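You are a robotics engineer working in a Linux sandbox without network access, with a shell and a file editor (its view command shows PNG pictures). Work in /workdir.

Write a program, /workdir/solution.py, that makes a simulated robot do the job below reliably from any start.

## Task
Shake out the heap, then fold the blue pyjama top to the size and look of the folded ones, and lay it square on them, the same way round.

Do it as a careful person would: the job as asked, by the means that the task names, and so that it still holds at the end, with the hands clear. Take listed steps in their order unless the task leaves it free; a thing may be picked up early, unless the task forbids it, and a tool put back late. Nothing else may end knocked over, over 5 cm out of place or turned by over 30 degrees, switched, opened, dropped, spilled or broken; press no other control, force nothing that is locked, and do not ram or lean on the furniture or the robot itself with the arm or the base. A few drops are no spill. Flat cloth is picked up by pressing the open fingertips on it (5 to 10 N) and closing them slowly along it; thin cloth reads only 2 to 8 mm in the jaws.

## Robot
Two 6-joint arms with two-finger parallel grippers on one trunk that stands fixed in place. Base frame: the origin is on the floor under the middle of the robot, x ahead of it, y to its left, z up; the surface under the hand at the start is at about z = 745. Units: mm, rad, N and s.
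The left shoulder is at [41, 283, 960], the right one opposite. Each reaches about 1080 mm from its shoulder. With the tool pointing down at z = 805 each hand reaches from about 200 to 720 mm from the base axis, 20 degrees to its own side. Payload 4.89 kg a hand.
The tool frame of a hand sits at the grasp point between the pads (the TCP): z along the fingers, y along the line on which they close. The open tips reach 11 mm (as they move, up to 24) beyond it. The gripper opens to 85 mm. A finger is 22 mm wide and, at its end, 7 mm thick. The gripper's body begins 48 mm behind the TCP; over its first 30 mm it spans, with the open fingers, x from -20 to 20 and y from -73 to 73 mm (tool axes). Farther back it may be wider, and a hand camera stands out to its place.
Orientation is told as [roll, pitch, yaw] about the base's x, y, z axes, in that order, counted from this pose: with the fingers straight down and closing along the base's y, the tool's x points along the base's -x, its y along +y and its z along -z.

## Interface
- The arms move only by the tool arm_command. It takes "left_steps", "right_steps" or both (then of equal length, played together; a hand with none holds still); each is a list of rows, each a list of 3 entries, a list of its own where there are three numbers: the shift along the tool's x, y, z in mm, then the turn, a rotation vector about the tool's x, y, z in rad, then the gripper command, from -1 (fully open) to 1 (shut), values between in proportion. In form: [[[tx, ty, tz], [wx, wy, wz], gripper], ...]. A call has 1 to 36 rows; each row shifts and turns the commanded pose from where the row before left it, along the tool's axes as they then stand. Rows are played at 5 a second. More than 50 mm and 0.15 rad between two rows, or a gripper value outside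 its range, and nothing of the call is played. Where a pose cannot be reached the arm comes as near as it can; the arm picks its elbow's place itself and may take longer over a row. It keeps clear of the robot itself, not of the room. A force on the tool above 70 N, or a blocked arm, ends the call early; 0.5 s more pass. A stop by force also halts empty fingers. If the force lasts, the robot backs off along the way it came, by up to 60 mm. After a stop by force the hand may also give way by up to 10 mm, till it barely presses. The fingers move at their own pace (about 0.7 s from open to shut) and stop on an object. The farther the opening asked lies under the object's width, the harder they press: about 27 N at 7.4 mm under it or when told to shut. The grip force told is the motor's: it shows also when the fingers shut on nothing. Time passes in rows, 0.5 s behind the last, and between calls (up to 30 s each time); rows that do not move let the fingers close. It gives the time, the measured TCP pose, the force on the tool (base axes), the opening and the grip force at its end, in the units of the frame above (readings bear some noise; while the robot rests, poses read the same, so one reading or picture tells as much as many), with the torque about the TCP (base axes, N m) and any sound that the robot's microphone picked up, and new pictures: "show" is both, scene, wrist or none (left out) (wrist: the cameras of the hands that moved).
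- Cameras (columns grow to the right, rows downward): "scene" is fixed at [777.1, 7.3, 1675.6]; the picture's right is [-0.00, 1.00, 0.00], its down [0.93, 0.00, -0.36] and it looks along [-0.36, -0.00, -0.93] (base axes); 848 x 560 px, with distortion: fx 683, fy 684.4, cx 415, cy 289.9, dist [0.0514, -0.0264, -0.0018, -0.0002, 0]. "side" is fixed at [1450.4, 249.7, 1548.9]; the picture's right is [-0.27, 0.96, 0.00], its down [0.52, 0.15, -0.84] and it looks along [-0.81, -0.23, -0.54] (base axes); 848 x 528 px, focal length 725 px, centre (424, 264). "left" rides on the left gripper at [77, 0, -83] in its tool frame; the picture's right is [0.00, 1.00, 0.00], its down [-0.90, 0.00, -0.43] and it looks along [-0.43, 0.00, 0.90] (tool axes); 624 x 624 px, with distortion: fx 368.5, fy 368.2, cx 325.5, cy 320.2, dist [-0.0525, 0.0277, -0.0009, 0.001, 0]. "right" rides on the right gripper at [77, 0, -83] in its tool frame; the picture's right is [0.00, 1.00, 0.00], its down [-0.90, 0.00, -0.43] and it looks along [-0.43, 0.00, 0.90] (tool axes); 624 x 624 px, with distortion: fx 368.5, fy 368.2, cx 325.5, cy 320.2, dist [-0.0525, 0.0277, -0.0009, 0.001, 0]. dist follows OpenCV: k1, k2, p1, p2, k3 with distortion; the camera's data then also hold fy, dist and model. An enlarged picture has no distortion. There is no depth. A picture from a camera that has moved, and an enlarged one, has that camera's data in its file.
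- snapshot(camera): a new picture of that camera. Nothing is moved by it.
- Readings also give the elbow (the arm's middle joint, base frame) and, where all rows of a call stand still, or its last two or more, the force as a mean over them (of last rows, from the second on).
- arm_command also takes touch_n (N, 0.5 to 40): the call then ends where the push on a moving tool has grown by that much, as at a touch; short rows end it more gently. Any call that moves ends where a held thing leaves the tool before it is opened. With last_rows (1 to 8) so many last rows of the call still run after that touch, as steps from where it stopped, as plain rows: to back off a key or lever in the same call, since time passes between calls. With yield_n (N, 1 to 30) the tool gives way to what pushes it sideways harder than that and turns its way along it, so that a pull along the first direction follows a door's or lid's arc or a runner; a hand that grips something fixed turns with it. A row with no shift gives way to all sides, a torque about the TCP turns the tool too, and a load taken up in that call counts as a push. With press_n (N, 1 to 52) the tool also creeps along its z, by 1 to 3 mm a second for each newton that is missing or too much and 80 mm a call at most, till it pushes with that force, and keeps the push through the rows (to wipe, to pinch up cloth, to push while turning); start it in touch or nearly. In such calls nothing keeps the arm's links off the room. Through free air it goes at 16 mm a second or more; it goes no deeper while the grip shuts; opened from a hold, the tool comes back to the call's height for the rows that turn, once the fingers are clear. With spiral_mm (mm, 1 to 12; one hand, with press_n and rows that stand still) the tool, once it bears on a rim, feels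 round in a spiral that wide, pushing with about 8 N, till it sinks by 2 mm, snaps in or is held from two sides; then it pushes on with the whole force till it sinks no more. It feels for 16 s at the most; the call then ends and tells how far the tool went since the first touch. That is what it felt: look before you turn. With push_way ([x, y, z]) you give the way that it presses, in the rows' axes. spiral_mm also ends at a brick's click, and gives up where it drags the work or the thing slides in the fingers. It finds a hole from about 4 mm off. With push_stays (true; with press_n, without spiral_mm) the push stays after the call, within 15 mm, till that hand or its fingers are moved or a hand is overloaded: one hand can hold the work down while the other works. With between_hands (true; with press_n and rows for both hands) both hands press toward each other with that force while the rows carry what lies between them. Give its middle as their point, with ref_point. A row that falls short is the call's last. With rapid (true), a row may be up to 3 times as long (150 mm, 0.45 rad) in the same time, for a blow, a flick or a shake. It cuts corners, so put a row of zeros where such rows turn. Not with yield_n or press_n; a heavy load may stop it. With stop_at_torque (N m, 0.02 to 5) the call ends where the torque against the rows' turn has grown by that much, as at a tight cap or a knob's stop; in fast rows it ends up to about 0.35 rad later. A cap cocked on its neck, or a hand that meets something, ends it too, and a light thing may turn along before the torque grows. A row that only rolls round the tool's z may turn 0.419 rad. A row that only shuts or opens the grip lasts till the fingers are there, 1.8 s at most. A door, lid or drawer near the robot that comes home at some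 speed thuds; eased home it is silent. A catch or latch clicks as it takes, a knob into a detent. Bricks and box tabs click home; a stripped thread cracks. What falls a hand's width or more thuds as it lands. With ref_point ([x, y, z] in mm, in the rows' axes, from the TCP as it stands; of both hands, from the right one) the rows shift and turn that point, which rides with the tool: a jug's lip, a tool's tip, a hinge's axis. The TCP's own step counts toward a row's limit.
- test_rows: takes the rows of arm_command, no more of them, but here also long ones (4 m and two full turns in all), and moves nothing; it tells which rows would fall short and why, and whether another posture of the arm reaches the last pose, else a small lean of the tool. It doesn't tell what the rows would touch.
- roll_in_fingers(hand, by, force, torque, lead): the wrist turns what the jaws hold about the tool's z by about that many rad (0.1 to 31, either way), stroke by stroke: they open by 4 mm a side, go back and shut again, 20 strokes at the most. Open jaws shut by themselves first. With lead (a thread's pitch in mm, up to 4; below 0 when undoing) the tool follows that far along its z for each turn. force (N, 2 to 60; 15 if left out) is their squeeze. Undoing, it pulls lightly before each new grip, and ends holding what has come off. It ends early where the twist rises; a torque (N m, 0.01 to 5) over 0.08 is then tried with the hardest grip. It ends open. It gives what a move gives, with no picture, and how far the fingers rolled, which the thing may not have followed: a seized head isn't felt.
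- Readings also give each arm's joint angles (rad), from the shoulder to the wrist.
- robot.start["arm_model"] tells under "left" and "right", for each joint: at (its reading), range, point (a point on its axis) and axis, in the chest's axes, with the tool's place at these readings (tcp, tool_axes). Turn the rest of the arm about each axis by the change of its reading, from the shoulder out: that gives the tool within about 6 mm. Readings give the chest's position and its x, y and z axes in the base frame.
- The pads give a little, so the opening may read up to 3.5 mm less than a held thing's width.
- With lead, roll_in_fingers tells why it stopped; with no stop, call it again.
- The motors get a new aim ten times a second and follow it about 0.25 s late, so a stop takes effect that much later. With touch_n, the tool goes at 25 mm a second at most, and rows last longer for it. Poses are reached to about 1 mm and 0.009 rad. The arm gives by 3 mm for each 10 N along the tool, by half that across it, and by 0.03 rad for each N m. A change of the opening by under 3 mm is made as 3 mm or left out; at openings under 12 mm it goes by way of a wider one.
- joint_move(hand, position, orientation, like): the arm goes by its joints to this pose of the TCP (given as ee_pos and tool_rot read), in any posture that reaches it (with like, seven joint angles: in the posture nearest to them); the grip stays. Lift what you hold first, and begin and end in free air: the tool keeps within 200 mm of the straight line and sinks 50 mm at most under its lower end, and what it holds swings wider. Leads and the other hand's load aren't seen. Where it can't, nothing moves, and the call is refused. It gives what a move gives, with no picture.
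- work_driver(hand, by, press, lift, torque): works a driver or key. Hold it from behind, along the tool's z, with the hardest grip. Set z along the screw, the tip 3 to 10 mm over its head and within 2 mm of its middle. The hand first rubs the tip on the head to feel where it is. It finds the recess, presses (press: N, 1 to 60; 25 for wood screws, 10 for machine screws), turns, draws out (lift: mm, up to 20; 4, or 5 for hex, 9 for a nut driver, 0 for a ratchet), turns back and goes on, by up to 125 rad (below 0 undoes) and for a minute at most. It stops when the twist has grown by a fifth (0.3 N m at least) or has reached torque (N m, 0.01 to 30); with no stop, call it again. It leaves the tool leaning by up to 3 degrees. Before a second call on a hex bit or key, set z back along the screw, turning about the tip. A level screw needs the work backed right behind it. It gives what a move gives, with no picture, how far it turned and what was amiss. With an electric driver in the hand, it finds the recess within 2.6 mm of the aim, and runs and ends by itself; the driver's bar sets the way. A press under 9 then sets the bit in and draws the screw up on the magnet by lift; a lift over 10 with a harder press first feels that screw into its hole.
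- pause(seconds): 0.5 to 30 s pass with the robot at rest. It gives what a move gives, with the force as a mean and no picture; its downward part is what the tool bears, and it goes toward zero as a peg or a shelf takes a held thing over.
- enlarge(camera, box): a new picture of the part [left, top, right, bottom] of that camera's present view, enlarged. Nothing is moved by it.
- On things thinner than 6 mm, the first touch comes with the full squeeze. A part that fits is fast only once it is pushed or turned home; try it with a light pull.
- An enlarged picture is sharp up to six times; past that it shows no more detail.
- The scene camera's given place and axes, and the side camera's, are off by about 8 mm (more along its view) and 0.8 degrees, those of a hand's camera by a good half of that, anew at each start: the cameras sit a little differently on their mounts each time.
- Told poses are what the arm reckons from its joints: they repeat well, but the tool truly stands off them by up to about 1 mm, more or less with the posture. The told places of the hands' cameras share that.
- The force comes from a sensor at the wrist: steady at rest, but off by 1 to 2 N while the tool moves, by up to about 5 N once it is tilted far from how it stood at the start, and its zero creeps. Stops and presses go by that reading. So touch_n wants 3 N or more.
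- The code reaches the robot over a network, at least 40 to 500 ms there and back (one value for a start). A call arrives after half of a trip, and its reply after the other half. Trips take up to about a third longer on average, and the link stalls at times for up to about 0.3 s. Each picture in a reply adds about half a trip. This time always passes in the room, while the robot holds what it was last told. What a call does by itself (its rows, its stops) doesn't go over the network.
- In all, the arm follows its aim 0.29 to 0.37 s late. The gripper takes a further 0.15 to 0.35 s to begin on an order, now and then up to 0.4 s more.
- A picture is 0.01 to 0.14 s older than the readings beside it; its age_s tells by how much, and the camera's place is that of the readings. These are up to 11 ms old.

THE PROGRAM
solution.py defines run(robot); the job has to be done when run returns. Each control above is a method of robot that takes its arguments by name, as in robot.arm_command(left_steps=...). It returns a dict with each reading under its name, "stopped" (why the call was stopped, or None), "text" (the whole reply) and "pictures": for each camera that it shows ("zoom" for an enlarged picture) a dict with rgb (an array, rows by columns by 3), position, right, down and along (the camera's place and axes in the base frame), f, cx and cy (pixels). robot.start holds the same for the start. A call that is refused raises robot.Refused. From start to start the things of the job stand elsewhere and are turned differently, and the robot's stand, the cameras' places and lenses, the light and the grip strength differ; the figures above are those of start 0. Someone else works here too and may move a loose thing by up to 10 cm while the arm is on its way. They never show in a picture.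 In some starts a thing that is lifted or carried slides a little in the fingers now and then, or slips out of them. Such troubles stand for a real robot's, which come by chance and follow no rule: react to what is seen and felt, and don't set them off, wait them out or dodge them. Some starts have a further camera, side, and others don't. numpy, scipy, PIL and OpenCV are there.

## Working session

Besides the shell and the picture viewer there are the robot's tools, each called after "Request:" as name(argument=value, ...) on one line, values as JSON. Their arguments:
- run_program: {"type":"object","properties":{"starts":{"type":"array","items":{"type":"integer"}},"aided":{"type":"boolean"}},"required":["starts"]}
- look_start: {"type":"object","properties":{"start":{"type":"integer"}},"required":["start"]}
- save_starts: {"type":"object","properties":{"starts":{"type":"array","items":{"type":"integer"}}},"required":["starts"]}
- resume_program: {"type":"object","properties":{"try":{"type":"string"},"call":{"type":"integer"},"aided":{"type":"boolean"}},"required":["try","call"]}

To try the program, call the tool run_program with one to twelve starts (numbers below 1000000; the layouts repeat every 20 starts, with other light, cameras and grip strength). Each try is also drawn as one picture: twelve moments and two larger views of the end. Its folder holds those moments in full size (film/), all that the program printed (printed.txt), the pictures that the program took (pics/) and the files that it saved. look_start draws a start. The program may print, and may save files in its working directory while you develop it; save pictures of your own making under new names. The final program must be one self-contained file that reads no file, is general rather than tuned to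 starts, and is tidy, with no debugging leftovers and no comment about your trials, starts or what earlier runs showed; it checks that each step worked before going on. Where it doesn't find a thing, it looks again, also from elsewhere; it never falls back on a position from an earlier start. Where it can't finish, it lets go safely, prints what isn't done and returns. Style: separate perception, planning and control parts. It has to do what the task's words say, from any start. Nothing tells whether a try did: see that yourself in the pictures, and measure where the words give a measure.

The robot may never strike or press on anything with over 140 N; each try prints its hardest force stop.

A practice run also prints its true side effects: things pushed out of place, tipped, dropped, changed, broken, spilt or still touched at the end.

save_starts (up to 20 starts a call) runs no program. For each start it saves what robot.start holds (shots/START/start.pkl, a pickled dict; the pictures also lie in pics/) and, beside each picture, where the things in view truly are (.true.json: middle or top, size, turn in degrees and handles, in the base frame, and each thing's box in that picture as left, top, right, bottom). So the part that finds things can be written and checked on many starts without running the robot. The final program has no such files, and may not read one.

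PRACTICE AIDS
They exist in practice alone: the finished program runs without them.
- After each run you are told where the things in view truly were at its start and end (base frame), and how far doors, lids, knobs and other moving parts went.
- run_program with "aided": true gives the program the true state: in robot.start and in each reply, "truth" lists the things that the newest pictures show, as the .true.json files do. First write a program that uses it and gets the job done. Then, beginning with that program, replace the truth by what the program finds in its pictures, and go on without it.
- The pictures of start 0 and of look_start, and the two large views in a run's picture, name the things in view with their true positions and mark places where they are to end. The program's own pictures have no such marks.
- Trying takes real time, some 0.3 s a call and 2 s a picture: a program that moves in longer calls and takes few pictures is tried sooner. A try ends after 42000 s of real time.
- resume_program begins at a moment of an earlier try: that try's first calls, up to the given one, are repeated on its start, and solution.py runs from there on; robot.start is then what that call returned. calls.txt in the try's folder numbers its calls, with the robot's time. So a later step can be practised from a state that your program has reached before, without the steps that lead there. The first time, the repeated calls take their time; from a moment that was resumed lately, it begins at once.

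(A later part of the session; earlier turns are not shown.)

View /tmp/m1.png

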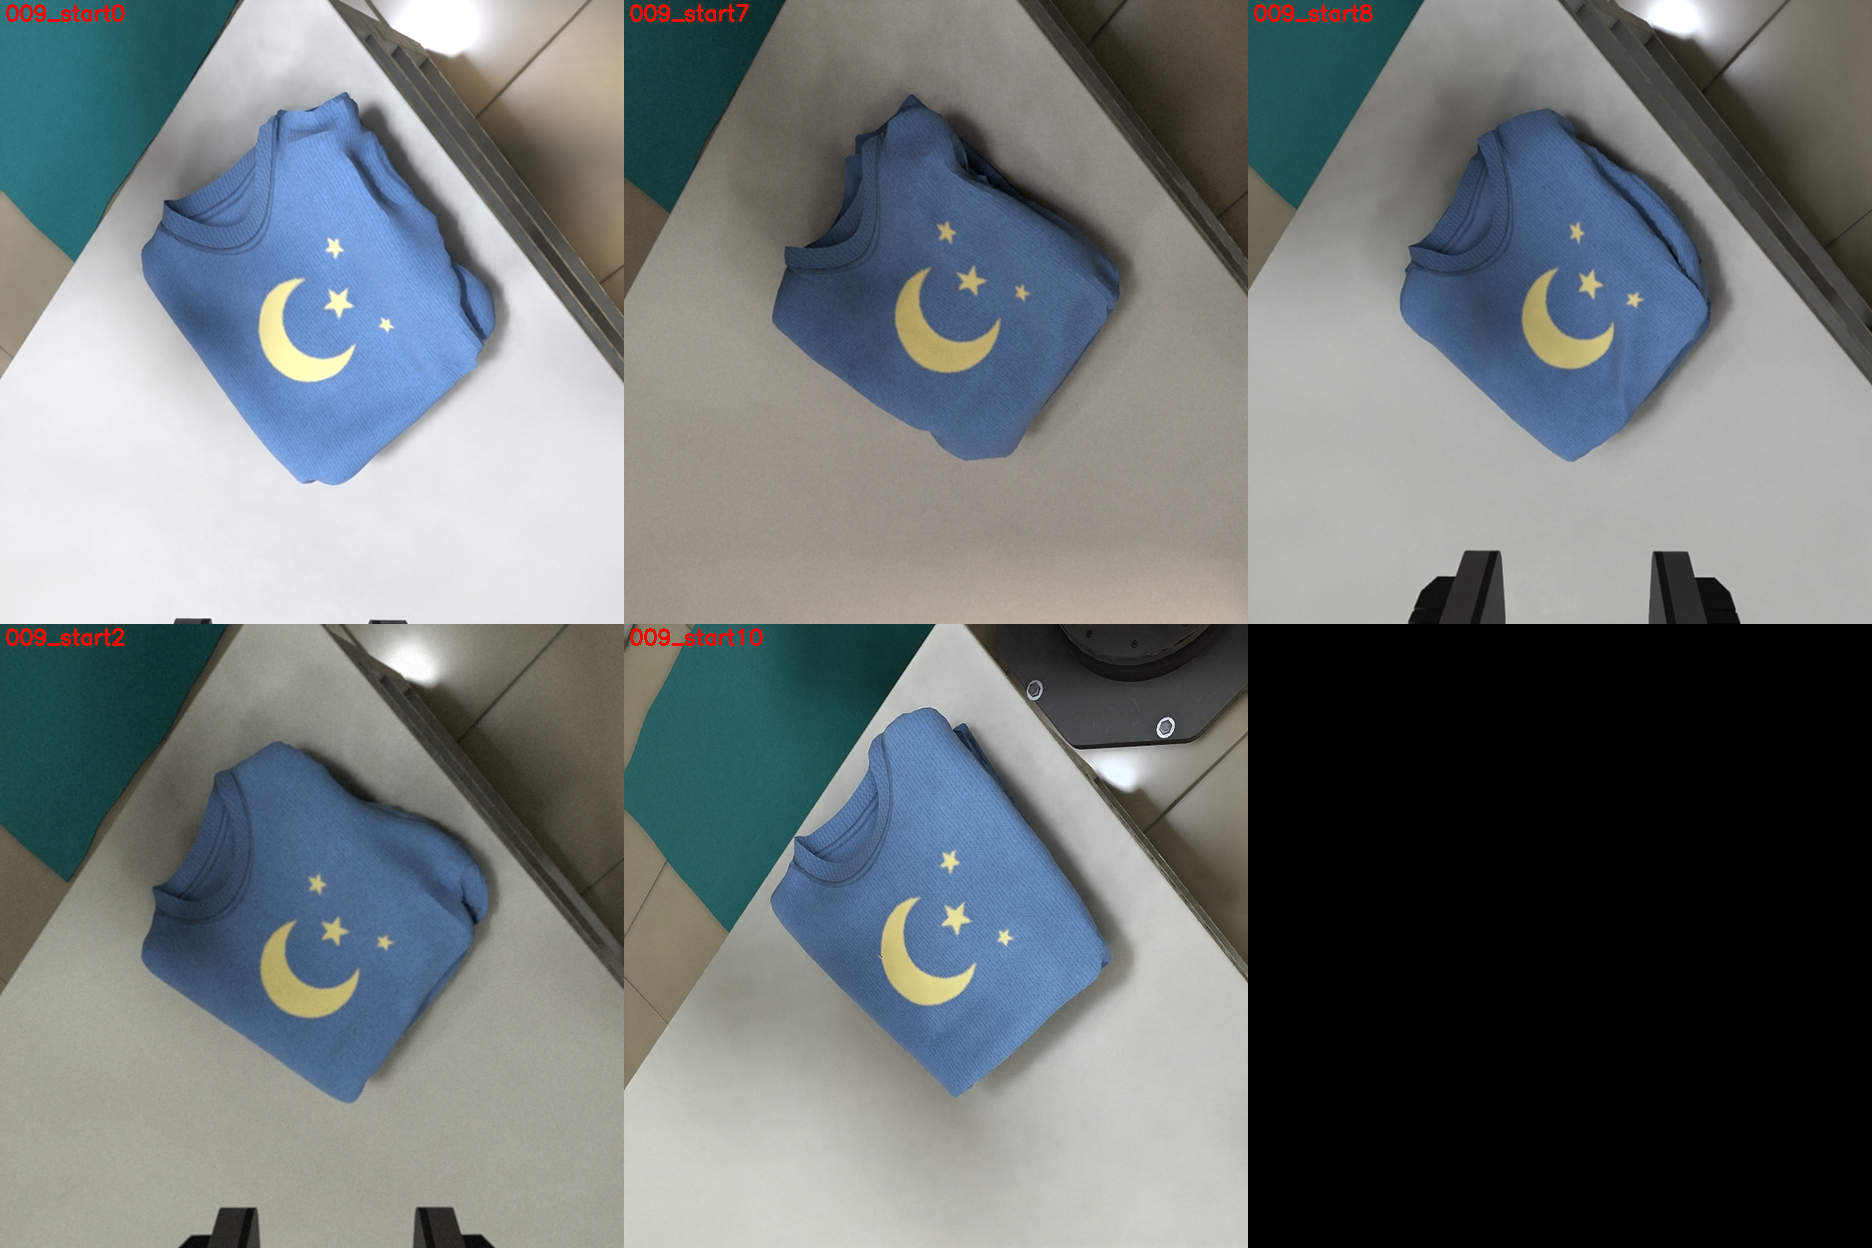

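View /tmp/m2.png

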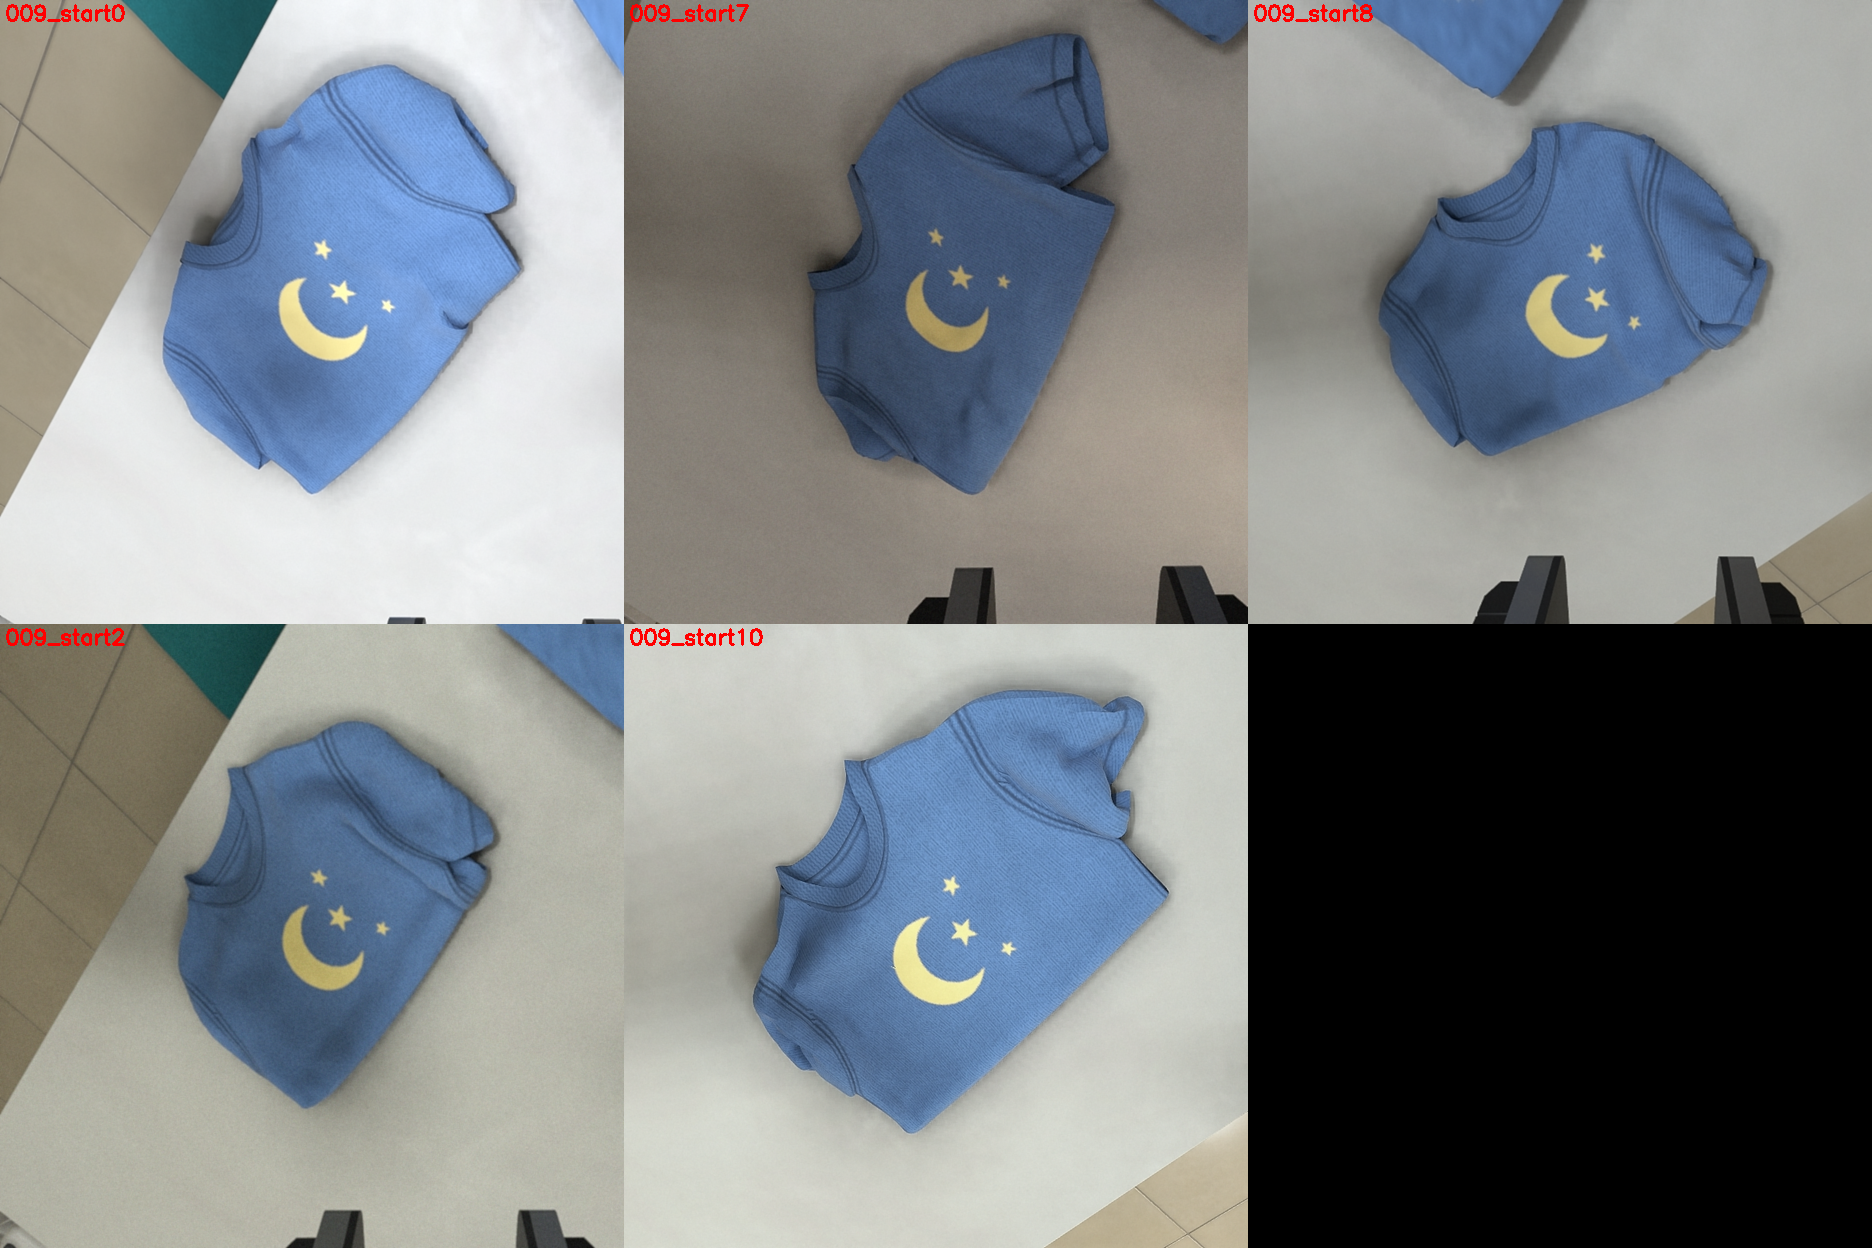

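View /tmp/m3.png

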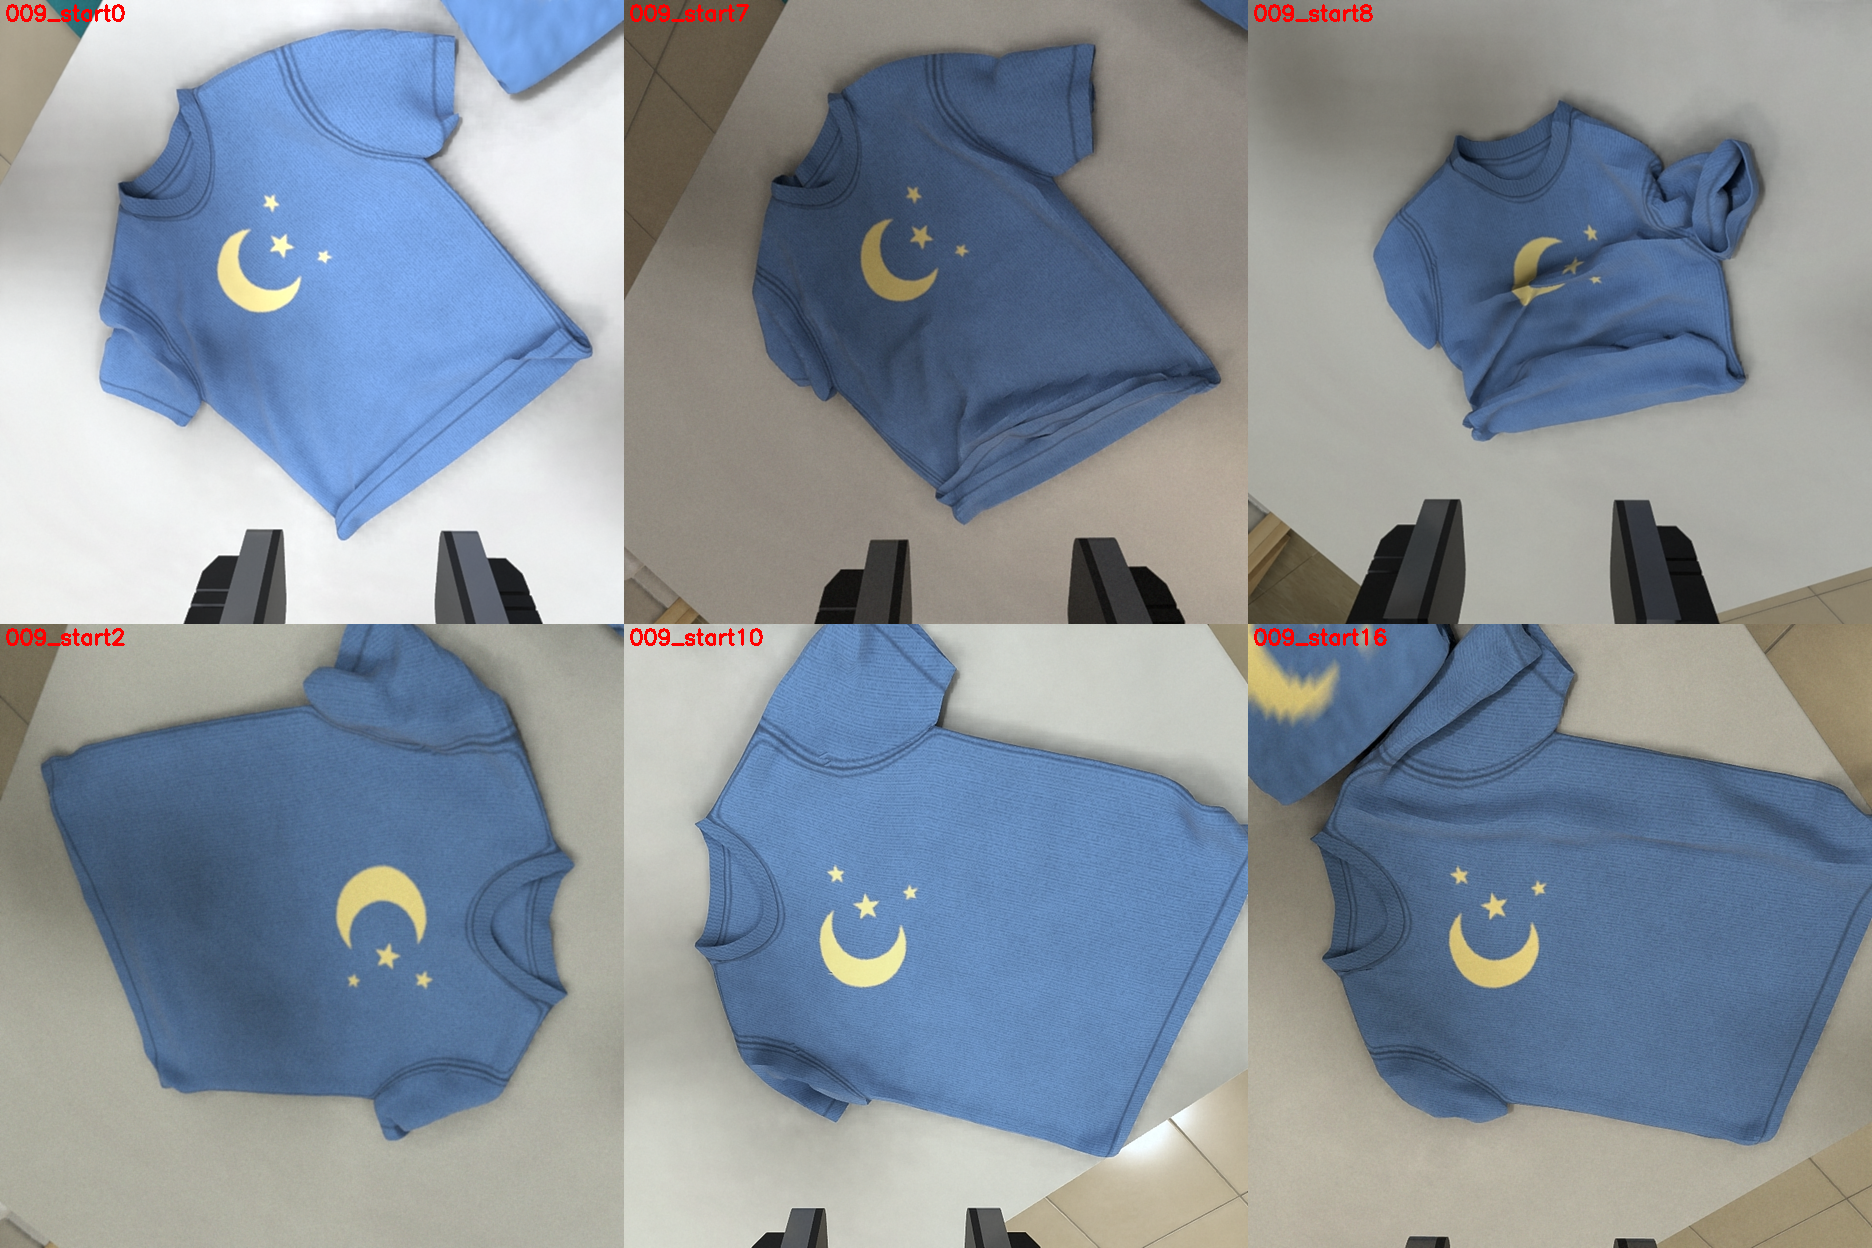

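View /tmp/m4.png

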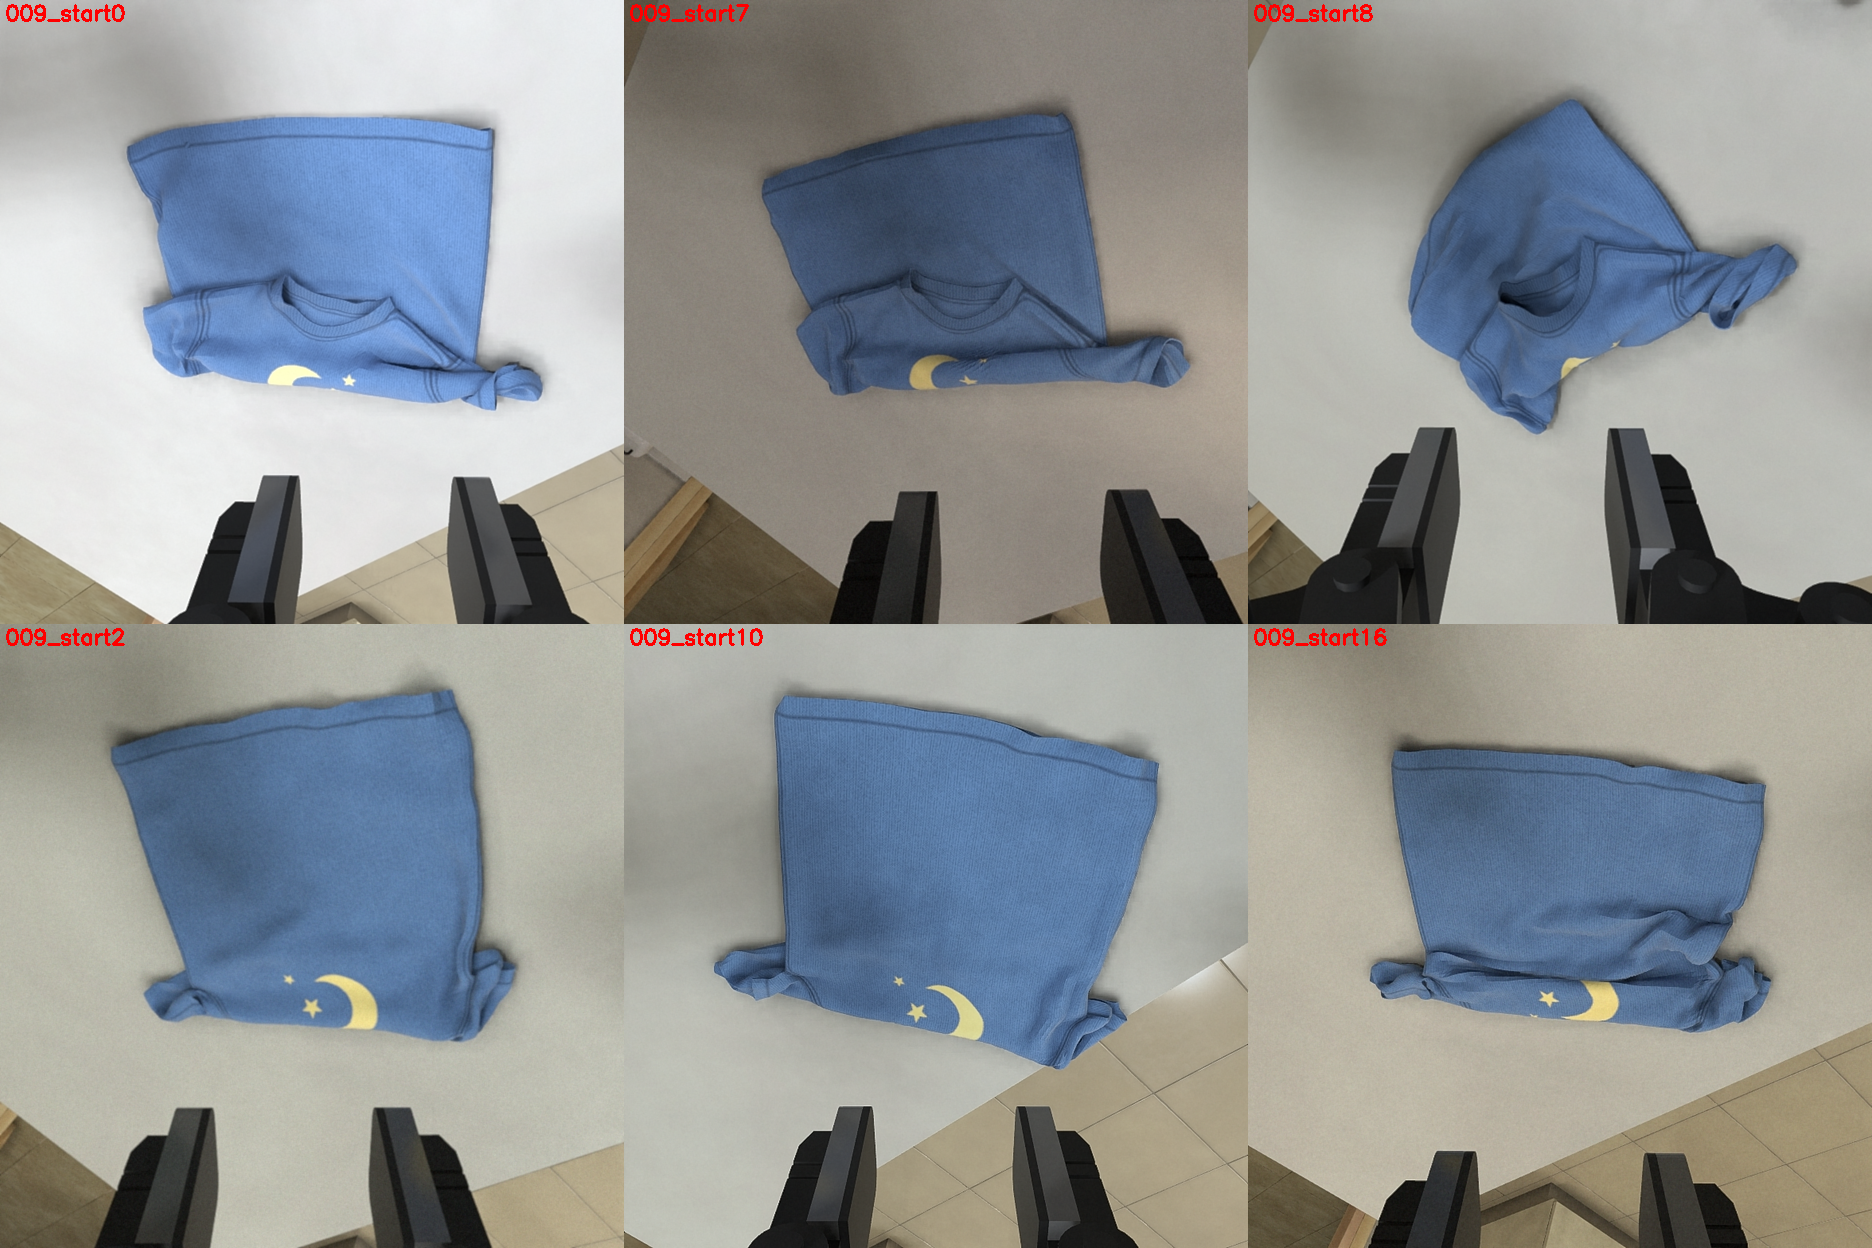

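View /workdir/runs/009_start10/film.png

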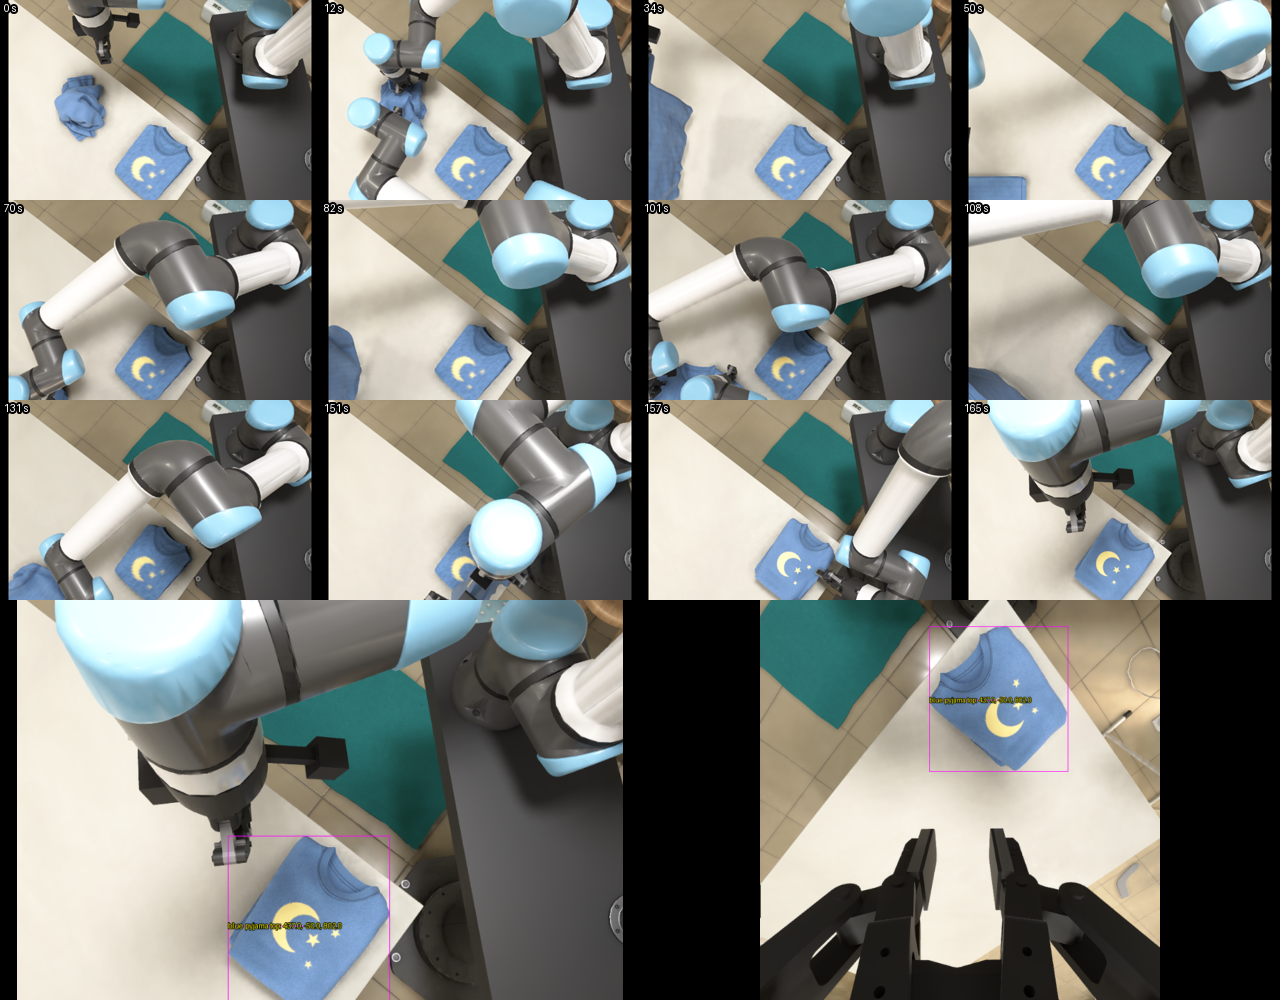

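```bash
cd /workdir; for k in 10 7; do echo == $k; grep '^   t' runs/009_start$k/log.txt | cut -c1-150; done; ls runs/007_start0 runs/004_start1; head -30 runs/009_start10/calls.txt
```

```text
== 10
   t 3.3 55 12 l:[683, -201, 787] F[0.1, -0.3, 0.9] w38.5 f0.4 r:[640, -365, 786] F[-0.3, -0.8, -0.3] w38.1 f0.0 
   t 4.6 123 3 press_n l:[682, -200, 782] F[0.3, -0.1, 1.6] w38.5 f0.0 r:[640, -365, 778] F[-1.0, -0.9, -0.9] w38.1 f0.3 
   t 5.9 211 3 press_n l:[683, -201, 779] F[0.3, 0.3, 3.9] w38.5 f0.0 r:[641, -365, 771] F[-0.7, -0.4, 4.2] w38.1 f0.8 
   t 11.8 565 2 press_n l:[683, -200, 776] F[-1.4, 1.0, 8.1] w3.1 f27.5 r:[641, -365, 772] F[1.1, 0.8, 6.7] w3.8 f10.0 
   t 13.4 640 1 r:[641, -365, 773] F[0.2, -0.7, 1.7] w12.9 f0.0 
   t 19.3 1005 2 r:[641, -364, 773] F[0.9, 0.1, 1.6] w4.5 f6.0 
   t 20.5 1067 1 r:[640, -365, 773] F[0.5, -1.0, 1.8] w13.3 f0.2 
   t 26.4 1318 2 r:[641, -364, 773] F[0.8, 0.2, 1.8] w4.5 f5.1 
   t 29.0 1418 9 l:[806, -75, 1123] F[0.6, 0.4, -0.8] w3.1 f28.0 r:[773, -238, 1121] F[-0.3, -0.6, -1.0] w4.5 f5.4 
   t 34.4 1589 14 touch_n l:[834, 31, 1123] F[-0.2, -1.7, -0.4] w3.1 f27.5 r:[745, -344, 1124] F[0.5, 1.4, 0.0] w4.5 f5.0 stopped in row 13 (left hand
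   t 36.0 1634 2 l:[828, 24, 1213] F[0.3, -0.5, -0.4] w3.1 f27.5 r:[747, -337, 1214] F[-0.1, -0.3, -0.4] w4.5 f5.1 
   t 37.7 1677 4 rapid l:[829, 24, 1213] F[0.8, -0.1, -0.5] w3.1 f27.9 r:[748, -337, 1215] F[0.7, -0.3, -1.8] w4.5 f5.2 
   t 43.3 1831 20 l:[1039, 222, 789] F[0.0, -0.3, -0.2] w3.1 f28.5 r:[978, -148, 789] F[0.6, 0.9, 0.7] w4.5 f5.6 
   t 45.6 1885 1 l:[1039, 221, 788] F[0.5, 0.2, 0.2] w30.4 f0.1 r:[978, -148, 789] F[0.5, 0.3, 0.8] w30.4 f0.1 
   t 47.1 1910 4 l:[1021, 225, 874] F[0.6, 0.4, -0.3] w30.4 f0.0 r:[969, -153, 878] F[0.3, -0.5, -0.4] w30.4 f0.1 
   t 50.2 1920 11 l:[732, 166, 1214] F[0.4, 0.2, 0.1] w30.4 f0.1 r:[736, -82, 1216] F[0.0, 0.3, -0.2] w30.4 f0.2 
   t 53.6 1945 10 l:[793, 242, 782] F[-0.2, -0.1, 0.7] w38.5 f0.0 r:[759, -20, 783] F[-0.8, -0.5, 0.2] w38.5 f0.1 
   t 54.9 1979 3 press_n l:[793, 242, 773] F[0.3, -0.2, 0.7] w38.5 f0.0 r:[758, -21, 772] F[-0.3, -1.3, -0.2] w38.5 f0.1 
   t 56.2 2019 3 press_n l:[794, 242, 770] F[-1.4, -0.3, 6.8] w38.8 f1.0 r:[759, -20, 770] F[-1.0, -1.6, 8.0] w38.8 f1.9 
   t 62.1 2237 2 press_n l:[794, 242, 772] F[0.6, -1.9, 7.2] w3.5 f8.4 r:[759, -20, 771] F[-0.6, 1.4, 6.8] w3.8 f27.7 
   t 63.9 2330 1 l:[794, 242, 772] F[-0.3, 0.0, 2.4] w13.6 f0.1 
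   t 69.8 2503 2 l:[794, 242, 772] F[0.5, -1.0, 2.4] w4.5 f3.1 
   t 71.1 2560 1 l:[794, 243, 772] F[-0.5, -0.3, 3.0] w13.3 f0.2 
   t 76.9 2817 2 l:[794, 242, 772] F[0.5, -1.0, 2.5] w3.8 f4.4 
   t 80.3 2932 9 l:[846, 131, 1172] F[0.1, 0.4, 0.1] w3.8 f3.8 r:[810, -132, 1172] F[-0.1, 0.3, -0.4] w3.8 f28.0 
   t 81.7 2963 3 touch_n l:[847, 140, 1172] F[-0.1, -1.0, -0.3] w3.8 f4.2 r:[808, -140, 1173] F[0.6, 0.5, -0.8] w3.8 f27.4 stopped in row 2 (left hand
   t 88.4 3119 27 l:[980, 274, 791] F[-1.3, 0.2, 0.0] w3.8 f3.4 r:[713, 318, 790] F[1.3, -1.1, 0.5] w3.8 f28.0 
   t 90.8 3201 1 l:[980, 273, 791] F[0.0, 0.3, 0.0] w30.1 f0.1 r:[712, 317, 789] F[0.5, -0.6, 1.3] w30.1 f0.0 
   t 92.3 3229 4 l:[976, 276, 879] F[0.5, -0.1, -0.1] w30.1 f0.1 r:[698, 308, 876] F[0.4, 0.7, 0.5] w30.1 f0.1 
   t 95.9 3241 14 l:[737, 165, 1218] F[0.1, 0.0, 0.2] w30.1 f0.1 r:[736, -87, 1216] F[0.4, 0.0, -0.9] w30.1 f0.0 
   t 99.7 3271 11 l:[655, -7, 780] F[0.0, 0.1, 0.1] w38.1 f0.0 r:[877, -67, 781] F[0.1, -1.0, 0.0] w38.1 f0.0 
   t 101.0 3315 3 press_n l:[655, -7, 772] F[0.0, 0.0, 0.5] w38.1 f0.1 r:[877, -67, 772] F[0.0, -0.3, -0.3] w38.1 f0.1 
   t 102.3 3359 3 press_n l:[655, -7, 770] F[-1.3, 0.4, 7.8] w38.5 f0.7 r:[877, -66, 769] F[-0.6, -0.3, 6.7] w38.5 f1.2 
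   t 104.0 3401 2 press_n l:[656, -7, 772] F[0.9, 0.2, 7.9] w3.1 f27.7 r:[877, -66, 771] F[-0.5, 0.4, 6.8] w2.8 f27.9 
   t 106.7 3462 9 l:[733, 133, 1158] F[0.1, 0.1, 0.0] w3.1 f27.6 r:[902, -22, 1154] F[0.6, 0.3, 1.4] w2.8 f28.2 
   t 108.4 3496 4 l:[664, 89, 1146] F[0.3, 0.1, -0.1] w3.1 f27.6 r:[824, -78, 1147] F[0.6, 0.1, 0.2] w2.8 f27.6 
   t 113.0 3654 18 l:[650, 70, 783] F[0.7, 0.8, -0.7] w3.1 f27.8 r:[811, -90, 783] F[1.4, 1.6, 2.5] w2.8 f28.1 
   t 114.5 3687 1 l:[650, 70, 783] F[0.6, 0.8, -0.7] w30.1 f0.0 r:[810, -91, 782] F[1.7, 1.0, 2.3] w29.7 f0.0 
   t 116.0 3709 4 l:[629, 50, 861] F[-0.1, 0.1, -1.2] w30.1 f0.1 r:[790, -111, 861] F[1.1, 0.2, 1.2] w29.7 f0.0 
   t 118.8 3718 10 l:[721, 156, 1216] F[0.2, 0.2, -0.2] w30.1 f0.0 r:[721, -92, 1216] F[0.7, 0.4, 0.1] w29.7 f0.1 
   t 123.9 3757 18 l:[798, 180, 789] F[-0.3, 0.3, 0.8] w38.1 f0.1 r:[712, 95, 788] F[-0.6, 0.4, 0.5] w37.4 f0.1 
   t 125.2 3809 3 press_n l:[798, 180, 780] F[0.2, 0.0, 0.8] w38.1 f0.1 r:[712, 95, 779] F[-0.2, -0.2, -0.1] w37.4 f0.1 
   t 126.5 3860 3 press_n l:[798, 180, 773] F[0.1, 0.5, 3.0] w38.1 f1.1 r:[713, 95, 773] F[-0.9, -1.4, 5.9] w38.1 f0.6 
   t 127.8 3894 3 press_n l:[798, 180, 773] F[-0.3, 0.5, 6.6] w38.5 f0.8 r:[713, 95, 773] F[-0.8, -1.6, 6.1] w38.1 f0.8 
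   t 131.0 4040 2 press_n l:[798, 180, 774] F[-0.1, -0.2, 6.4] w3.8 f28.4 r:[714, 95, 775] F[2.2, 0.2, 6.7] w6.6 f15.6 
   t 133.3 4177 1 r:[713, 96, 776] F[0.8, -0.5, 1.2] w12.2 f0.1 
   t 139.2 4423 2 r:[713, 96, 776] F[1.3, -0.2, 1.8] w6.6 f10.3 
   t 140.5 4469 1 r:[713, 96, 777] F[0.9, 0.0, 0.5] w13.3 f0.1 
   t 146.4 4752 2 r:[713, 96, 776] F[1.1, 0.2, 1.6] w6.6 f12.7 
   t 150.7 4865 17 l:[470, 46, 1142] F[-0.7, -0.8, -0.1] w3.8 f27.9 r:[384, -38, 1139] F[0.8, 0.3, -1.3] w6.3 f12.2 
   t 153.5 4980 7 l:[573, -66, 1005] F[-0.6, 0.1, 0.2] w3.5 f27.9 r:[493, -152, 1005] F[0.9, -0.2, -0.5] w6.3 f11.5 
   t 156.6 5093 10 l:[435, 76, 825] F[0.6, -0.4, 0.0] w3.5 f28.1 r:[349, -5, 823] F[2.5, -0.6, 3.4] w5.9 f11.2 
   t 158.4 5180 1 l:[435, 76, 825] F[0.8, -0.3, 0.0] w29.7 f0.0 r:[349, -5, 823] F[3.2, -0.1, 3.4] w30.1 f0.1 
   t 159.9 5228 4 l:[417, 99, 904] F[0.4, -0.1, -1.0] w29.7 f0.0 r:[320, 14, 897] F[2.3, 0.0, 3.0] w30.1 f0.0 
   t 164.4 5242 19 l:[480, 94, 1215] F[0.0, -0.3, 0.0] w29.7 f0.1 r:[479, -156, 1218] F[-0.3, 0.0, -0.5] w30.1 f0.0 
== 7
   t 3.1 71 11 l:[758, -129, 785] F[0.1, -0.7, 0.1] w38.0 f0.0 r:[718, -295, 786] F[1.1, -1.0, 0.6] w38.0 f0.0 
   t 4.4 158 3 press_n l:[759, -129, 778] F[-0.6, -0.3, 0.5] w38.0 f0.1 r:[718, -295, 780] F[0.2, -1.1, 2.0] w38.0 f0.0 
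   t 5.8 246 3 press_n l:[758, -129, 770] F[0.0, -0.4, 2.7] w38.3 f0.4 r:[718, -295, 778] F[0.2, -0.8, 4.8] w38.0 f0.0 
   t 7.2 347 3 press_n l:[759, -129, 770] F[-0.9, 0.2, 6.8] w38.3 f0.9 r:[718, -295, 777] F[0.1, -1.1, 5.8] w38.0 f0.6 
   t 13.1 702 2 press_n l:[759, -130, 771] F[-1.3, -0.7, 7.0] w4.0 f8.2 r:[718, -295, 777] F[0.3, -1.0, 6.6] w3.6 f25.5 
   t 15.0 853 1 l:[758, -130, 772] F[0.1, -0.4, 2.0] w12.9 f0.1 
   t 20.9 1220 2 l:[759, -130, 772] F[0.0, -0.6, 2.3] w4.0 f7.9 
   t 22.3 1287 1 l:[759, -130, 772] F[-0.2, -0.6, 2.6] w12.9 f0.0 
   t 28.2 1632 2 l:[758, -130, 772] F[0.1, -0.8, 2.1] w5.0 f2.6 
   t 31.0 1723 9 l:[844, -13, 1121] F[-1.4, -1.3, 0.2] w3.3 f25.7 r:[810, -179, 1123] F[-0.6, 0.1, -0.9] w3.6 f25.6 
   t 36.3 1871 14 touch_n l:[871, 89, 1121] F[-1.5, -3.2, 0.1] w3.3 f25.4 r:[786, -280, 1121] F[1.0, 2.0, -1.1] w3.6 f25.3 stopped in row 12 (left han
   t 38.2 1942 3 l:[865, 81, 1219] F[-1.8, -2.0, 0.7] w3.3 f25.8 r:[786, -276, 1221] F[0.7, 1.1, -0.1] w3.6 f25.6 
   t 39.9 2002 4 rapid l:[866, 81, 1219] F[-1.8, -2.3, 0.9] w3.3 f26.0 r:[787, -276, 1221] F[0.1, 0.4, -1.2] w3.6 f26.1 
   t 44.8 2203 19 l:[1020, 50, 786] F[-2.9, -2.0, 1.3] w3.3 f25.8 r:[1082, -312, 788] F[-0.5, 0.3, 2.6] w3.6 f25.7 
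   t 46.2 2252 1 l:[1020, 50, 786] F[-3.0, -0.7, 1.4] w30.4 f0.0 r:[1082, -312, 788] F[0.6, -0.9, 2.4] w30.4 f0.0 
   t 47.8 2308 4 l:[998, 64, 868] F[-2.3, -1.2, 1.4] w30.4 f0.1 r:[1056, -313, 870] F[0.5, 0.2, 3.4] w30.4 f0.0 
   t 50.7 2317 11 l:[755, 22, 1216] F[-2.1, -1.1, 0.6] w30.4 f0.1 r:[754, -227, 1217] F[0.6, -0.3, 2.2] w30.4 f0.0 
   t 54.9 2344 14 l:[830, -80, 781] F[-0.2, -0.9, -0.1] w38.3 f0.0 r:[901, -330, 780] F[0.2, -0.2, 0.0] w38.3 f0.1 
   t 56.3 2374 3 press_n l:[829, -80, 772] F[-0.6, -0.3, 0.6] w38.3 f0.1 r:[901, -330, 772] F[0.1, 0.1, -0.4] w38.3 f0.0 
   t 57.6 2404 3 press_n l:[830, -81, 770] F[-0.8, 0.1, 6.3] w38.9 f0.9 r:[901, -330, 770] F[-0.8, -0.7, 9.6] w38.9 f1.7 
   t 63.6 2638 2 press_n l:[830, -81, 772] F[0.5, -2.3, 6.3] w4.0 f26.0 r:[900, -330, 772] F[0.9, -1.4, 7.1] w3.3 f4.9 
   t 65.4 2708 1 r:[900, -329, 773] F[0.7, -0.5, 1.7] w12.9 f0.0 
   t 67.5 2813 2 r:[901, -330, 773] F[-0.2, -0.4, 2.5] w2.0 f25.6 
   t 70.1 2906 9 l:[848, 67, 1170] F[-0.9, -1.7, -0.1] w3.6 f25.8 r:[916, -181, 1170] F[-0.1, 0.2, 0.7] w2.0 f25.7 
   t 71.7 2944 4 touch_n l:[845, 78, 1171] F[-0.1, -3.5, -0.3] w3.6 f25.8 r:[920, -193, 1170] F[-1.1, 2.8, 2.1] w2.0 f26.1 stopped in row 3 (right han
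   t 78.0 3072 23 l:[902, 27, 790] F[1.0, -1.7, 0.6] w3.6 f25.7 r:[1066, -180, 788] F[-0.8, 0.0, 3.1] w2.0 f25.9 
   t 79.5 3127 1 l:[902, 27, 790] F[-0.4, -0.4, 1.0] w29.7 f0.0 r:[1066, -180, 789] F[-0.2, -0.6, 3.6] w30.0 f0.0 
   t 81.1 3159 4 l:[898, 30, 879] F[0.0, -0.1, -0.9] w29.7 f0.1 r:[1040, -185, 870] F[0.9, -0.5, 2.7] w30.0 f0.1 
   t 84.1 3168 11 l:[748, -3, 1217] F[-1.7, -0.8, 0.2] w29.7 f0.0 r:[746, -252, 1216] F[0.0, -0.2, 0.8] w30.0 f0.1 
   t 87.7 3196 11 l:[677, -212, 781] F[-0.2, -0.8, 0.3] w37.6 f0.1 r:[847, -368, 781] F[-0.4, 0.1, 0.1] w38.0 f0.1 
   t 89.1 3224 3 press_n l:[677, -211, 772] F[-0.4, -0.8, 0.1] w37.6 f0.0 r:[847, -368, 772] F[0.0, -1.4, -0.6] w38.0 f0.0 
   t 90.4 3267 3 press_n l:[677, -211, 770] F[-0.7, 0.2, 7.6] w38.3 f0.8 r:[848, -367, 769] F[-2.1, 1.3, 10.0] w39.3 f1.5 
   t 92.4 3351 2 press_n l:[678, -212, 771] F[0.8, -0.1, 6.8] w2.3 f25.8 r:[848, -368, 771] F[1.0, 0.9, 6.8] w3.3 f25.6 
   t 96.2 3433 10 l:[765, -12, 1156] F[-0.9, -0.6, 0.4] w2.3 f26.1 r:[935, -173, 1155] F[-0.7, -0.1, 1.7] w3.3 f26.1 
   t 97.9 3467 4 l:[733, -138, 1146] F[-1.0, -0.5, -0.2] w2.3 f25.6 r:[941, -242, 1145] F[0.3, 0.5, 1.7] w3.3 f25.9 
   t 103.5 3637 18 l:[725, -160, 783] F[-0.2, -0.5, 1.1] w2.3 f25.5 r:[940, -262, 782] F[1.1, 0.2, 2.2] w3.3 f25.8 
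   t 106.0 3685 1 l:[725, -160, 783] F[-0.4, -0.6, 1.0] w30.4 f0.0 r:[940, -262, 782] F[1.1, 0.1, 2.1] w30.0 f0.1 
   t 107.5 3707 4 l:[708, -180, 864] F[0.2, -0.7, 0.5] w30.4 f0.0 r:[927, -288, 860] F[1.4, 1.1, 1.5] w30.0 f0.1 
   t 110.4 3715 10 l:[757, 48, 1217] F[-1.2, -1.0, 0.3] w30.4 f0.1 r:[757, -202, 1217] F[0.4, -1.0, 1.0] w30.0 f0.0 
   t 115.1 3760 16 l:[834, -4, 788] F[0.1, -0.2, 0.1] w38.3 f0.1 r:[786, -110, 789] F[0.3, -0.5, -0.8] w38.0 f0.1 
   t 116.5 3818 3 press_n l:[833, -4, 780] F[-0.4, -0.2, 0.5] w38.3 f0.0 r:[786, -110, 780] F[0.1, 1.2, -0.1] w38.0 f0.1 
   t 117.8 3869 3 press_n l:[834, -4, 772] F[-0.3, -0.5, 1.5] w38.0 f0.0 r:[786, -109, 773] F[0.3, -0.1, 4.7] w38.0 f0.3 
   t 119.2 3908 3 press_n l:[835, -4, 771] F[-0.4, 0.0, 6.8] w38.3 f0.6 r:[786, -109, 773] F[0.2, -0.3, 6.2] w38.3 f0.1 
   t 125.1 4184 2 press_n l:[834, -4, 773] F[-1.2, -1.3, 6.2] w4.0 f8.8 r:[787, -108, 775] F[-0.3, -0.3, 6.2] w6.3 f14.2 
   t 127.4 4239 1 l:[834, -4, 774] F[-0.7, -0.2, 0.7] w12.9 f0.1 r:[787, -108, 776] F[-0.9, -0.2, 1.4] w13.5 f0.1 
   t 133.4 4453 2 l:[834, -5, 774] F[-0.7, -0.7, 1.0] w3.6 f10.6 r:[787, -108, 776] F[-0.2, -0.1, 1.7] w6.3 f18.9 
   t 134.7 4503 1 l:[834, -5, 774] F[-0.2, -0.4, 1.6] w12.9 f0.0 r:[787, -108, 776] F[-0.8, -0.1, 0.9] w13.2 f0.0 
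   t 140.7 4737 2 l:[834, -5, 774] F[-0.9, -0.5, 1.0] w4.3 f2.9 r:[787, -108, 776] F[-0.5, 0.1, 0.9] w6.3 f12.6 
   t 145.5 4860 17 l:[568, 147, 1138] F[-1.5, -1.2, 0.4] w3.3 f26.0 r:[507, 50, 1138] F[0.1, 0.1, 0.9] w6.3 f12.7 
   t 149.0 4991 7 l:[708, 61, 1004] F[-0.3, -0.4, -0.5] w3.3 f26.4 r:[642, -34, 1006] F[0.3, -0.5, 0.2] w6.3 f12.1 
   t 153.2 5156 11 l:[534, 171, 826] F[-3.1, -1.4, 2.8] w2.6 f25.7 r:[471, 69, 825] F[1.0, -0.2, 3.5] w5.9 f11.2 
   t 155.1 5236 1 l:[534, 171, 826] F[-3.0, -1.0, 2.3] w30.0 f0.1 r:[471, 69, 825] F[0.5, -0.6, 2.8] w30.0 f0.1 
   t 156.7 5264 4 l:[510, 186, 905] F[-3.4, -1.7, 1.4] w30.0 f0.2 r:[442, 72, 905] F[0.2, -0.3, 3.2] w30.0 f0.1 
   t 160.8 5276 17 l:[491, 146, 1216] F[-1.4, -0.8, 0.2] w30.0 f0.0 r:[491, -101, 1216] F[0.4, 0.3, 1.3] w30.0 f0.1 
runs/004_start1:
calls.txt
diag.pkl
film
film.png
lay0.pkl
lay1.pkl
pics
printed.txt
solution.py
zleft.pkl
zright.pkl

runs/007_start0:
calls.txt
end.pkl
film
film.png
flat.pkl
pics
printed.txt
side-1.pkl
side1.pkl
solution.py
1 3.3 s arm_command
2 4.6 s arm_command
3 5.9 s arm_command
4 11.8 s arm_command
5 13.4 s arm_command
6 19.3 s arm_command
7 20.5 s arm_command
8 26.4 s arm_command
9 29.0 s arm_command
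10 34.4 s arm_command
11 34.5 s snapshot
12 34.7 s snapshot
13 36.0 s arm_command
14 37.7 s arm_command
15 43.3 s arm_command
16 45.6 s arm_command
17 47.1 s arm_command
18 50.2 s arm_command
19 50.3 s snapshot
20 50.5 s enlarge
21 50.6 s snapshot
22 50.8 s enlarge
23 53.6 s arm_command
24 54.9 s arm_command
25 56.2 s arm_command
26 62.1 s arm_command
27 63.9 s arm_command
28 69.8 s arm_command
29 71.1 s arm_command
30 76.9 s arm_command
```

```bash
cd /workdir; for d in runs/004_* runs/007_*; do echo == $d; cat $d/log.txt 2>/dev/null | grep -E ' f([3-9]|1[0-9])\.[0-9]' -A1 | cut -c1-190 | head -12; done
```

```text
== runs/004_start0
== runs/004_start1
== runs/004_start2
== runs/004_start3
== runs/004_start5
== runs/004_start7
== runs/007_start0
== runs/007_start2
== runs/007_start20
== runs/007_start22
== runs/007_start42
== runs/007_start62
```

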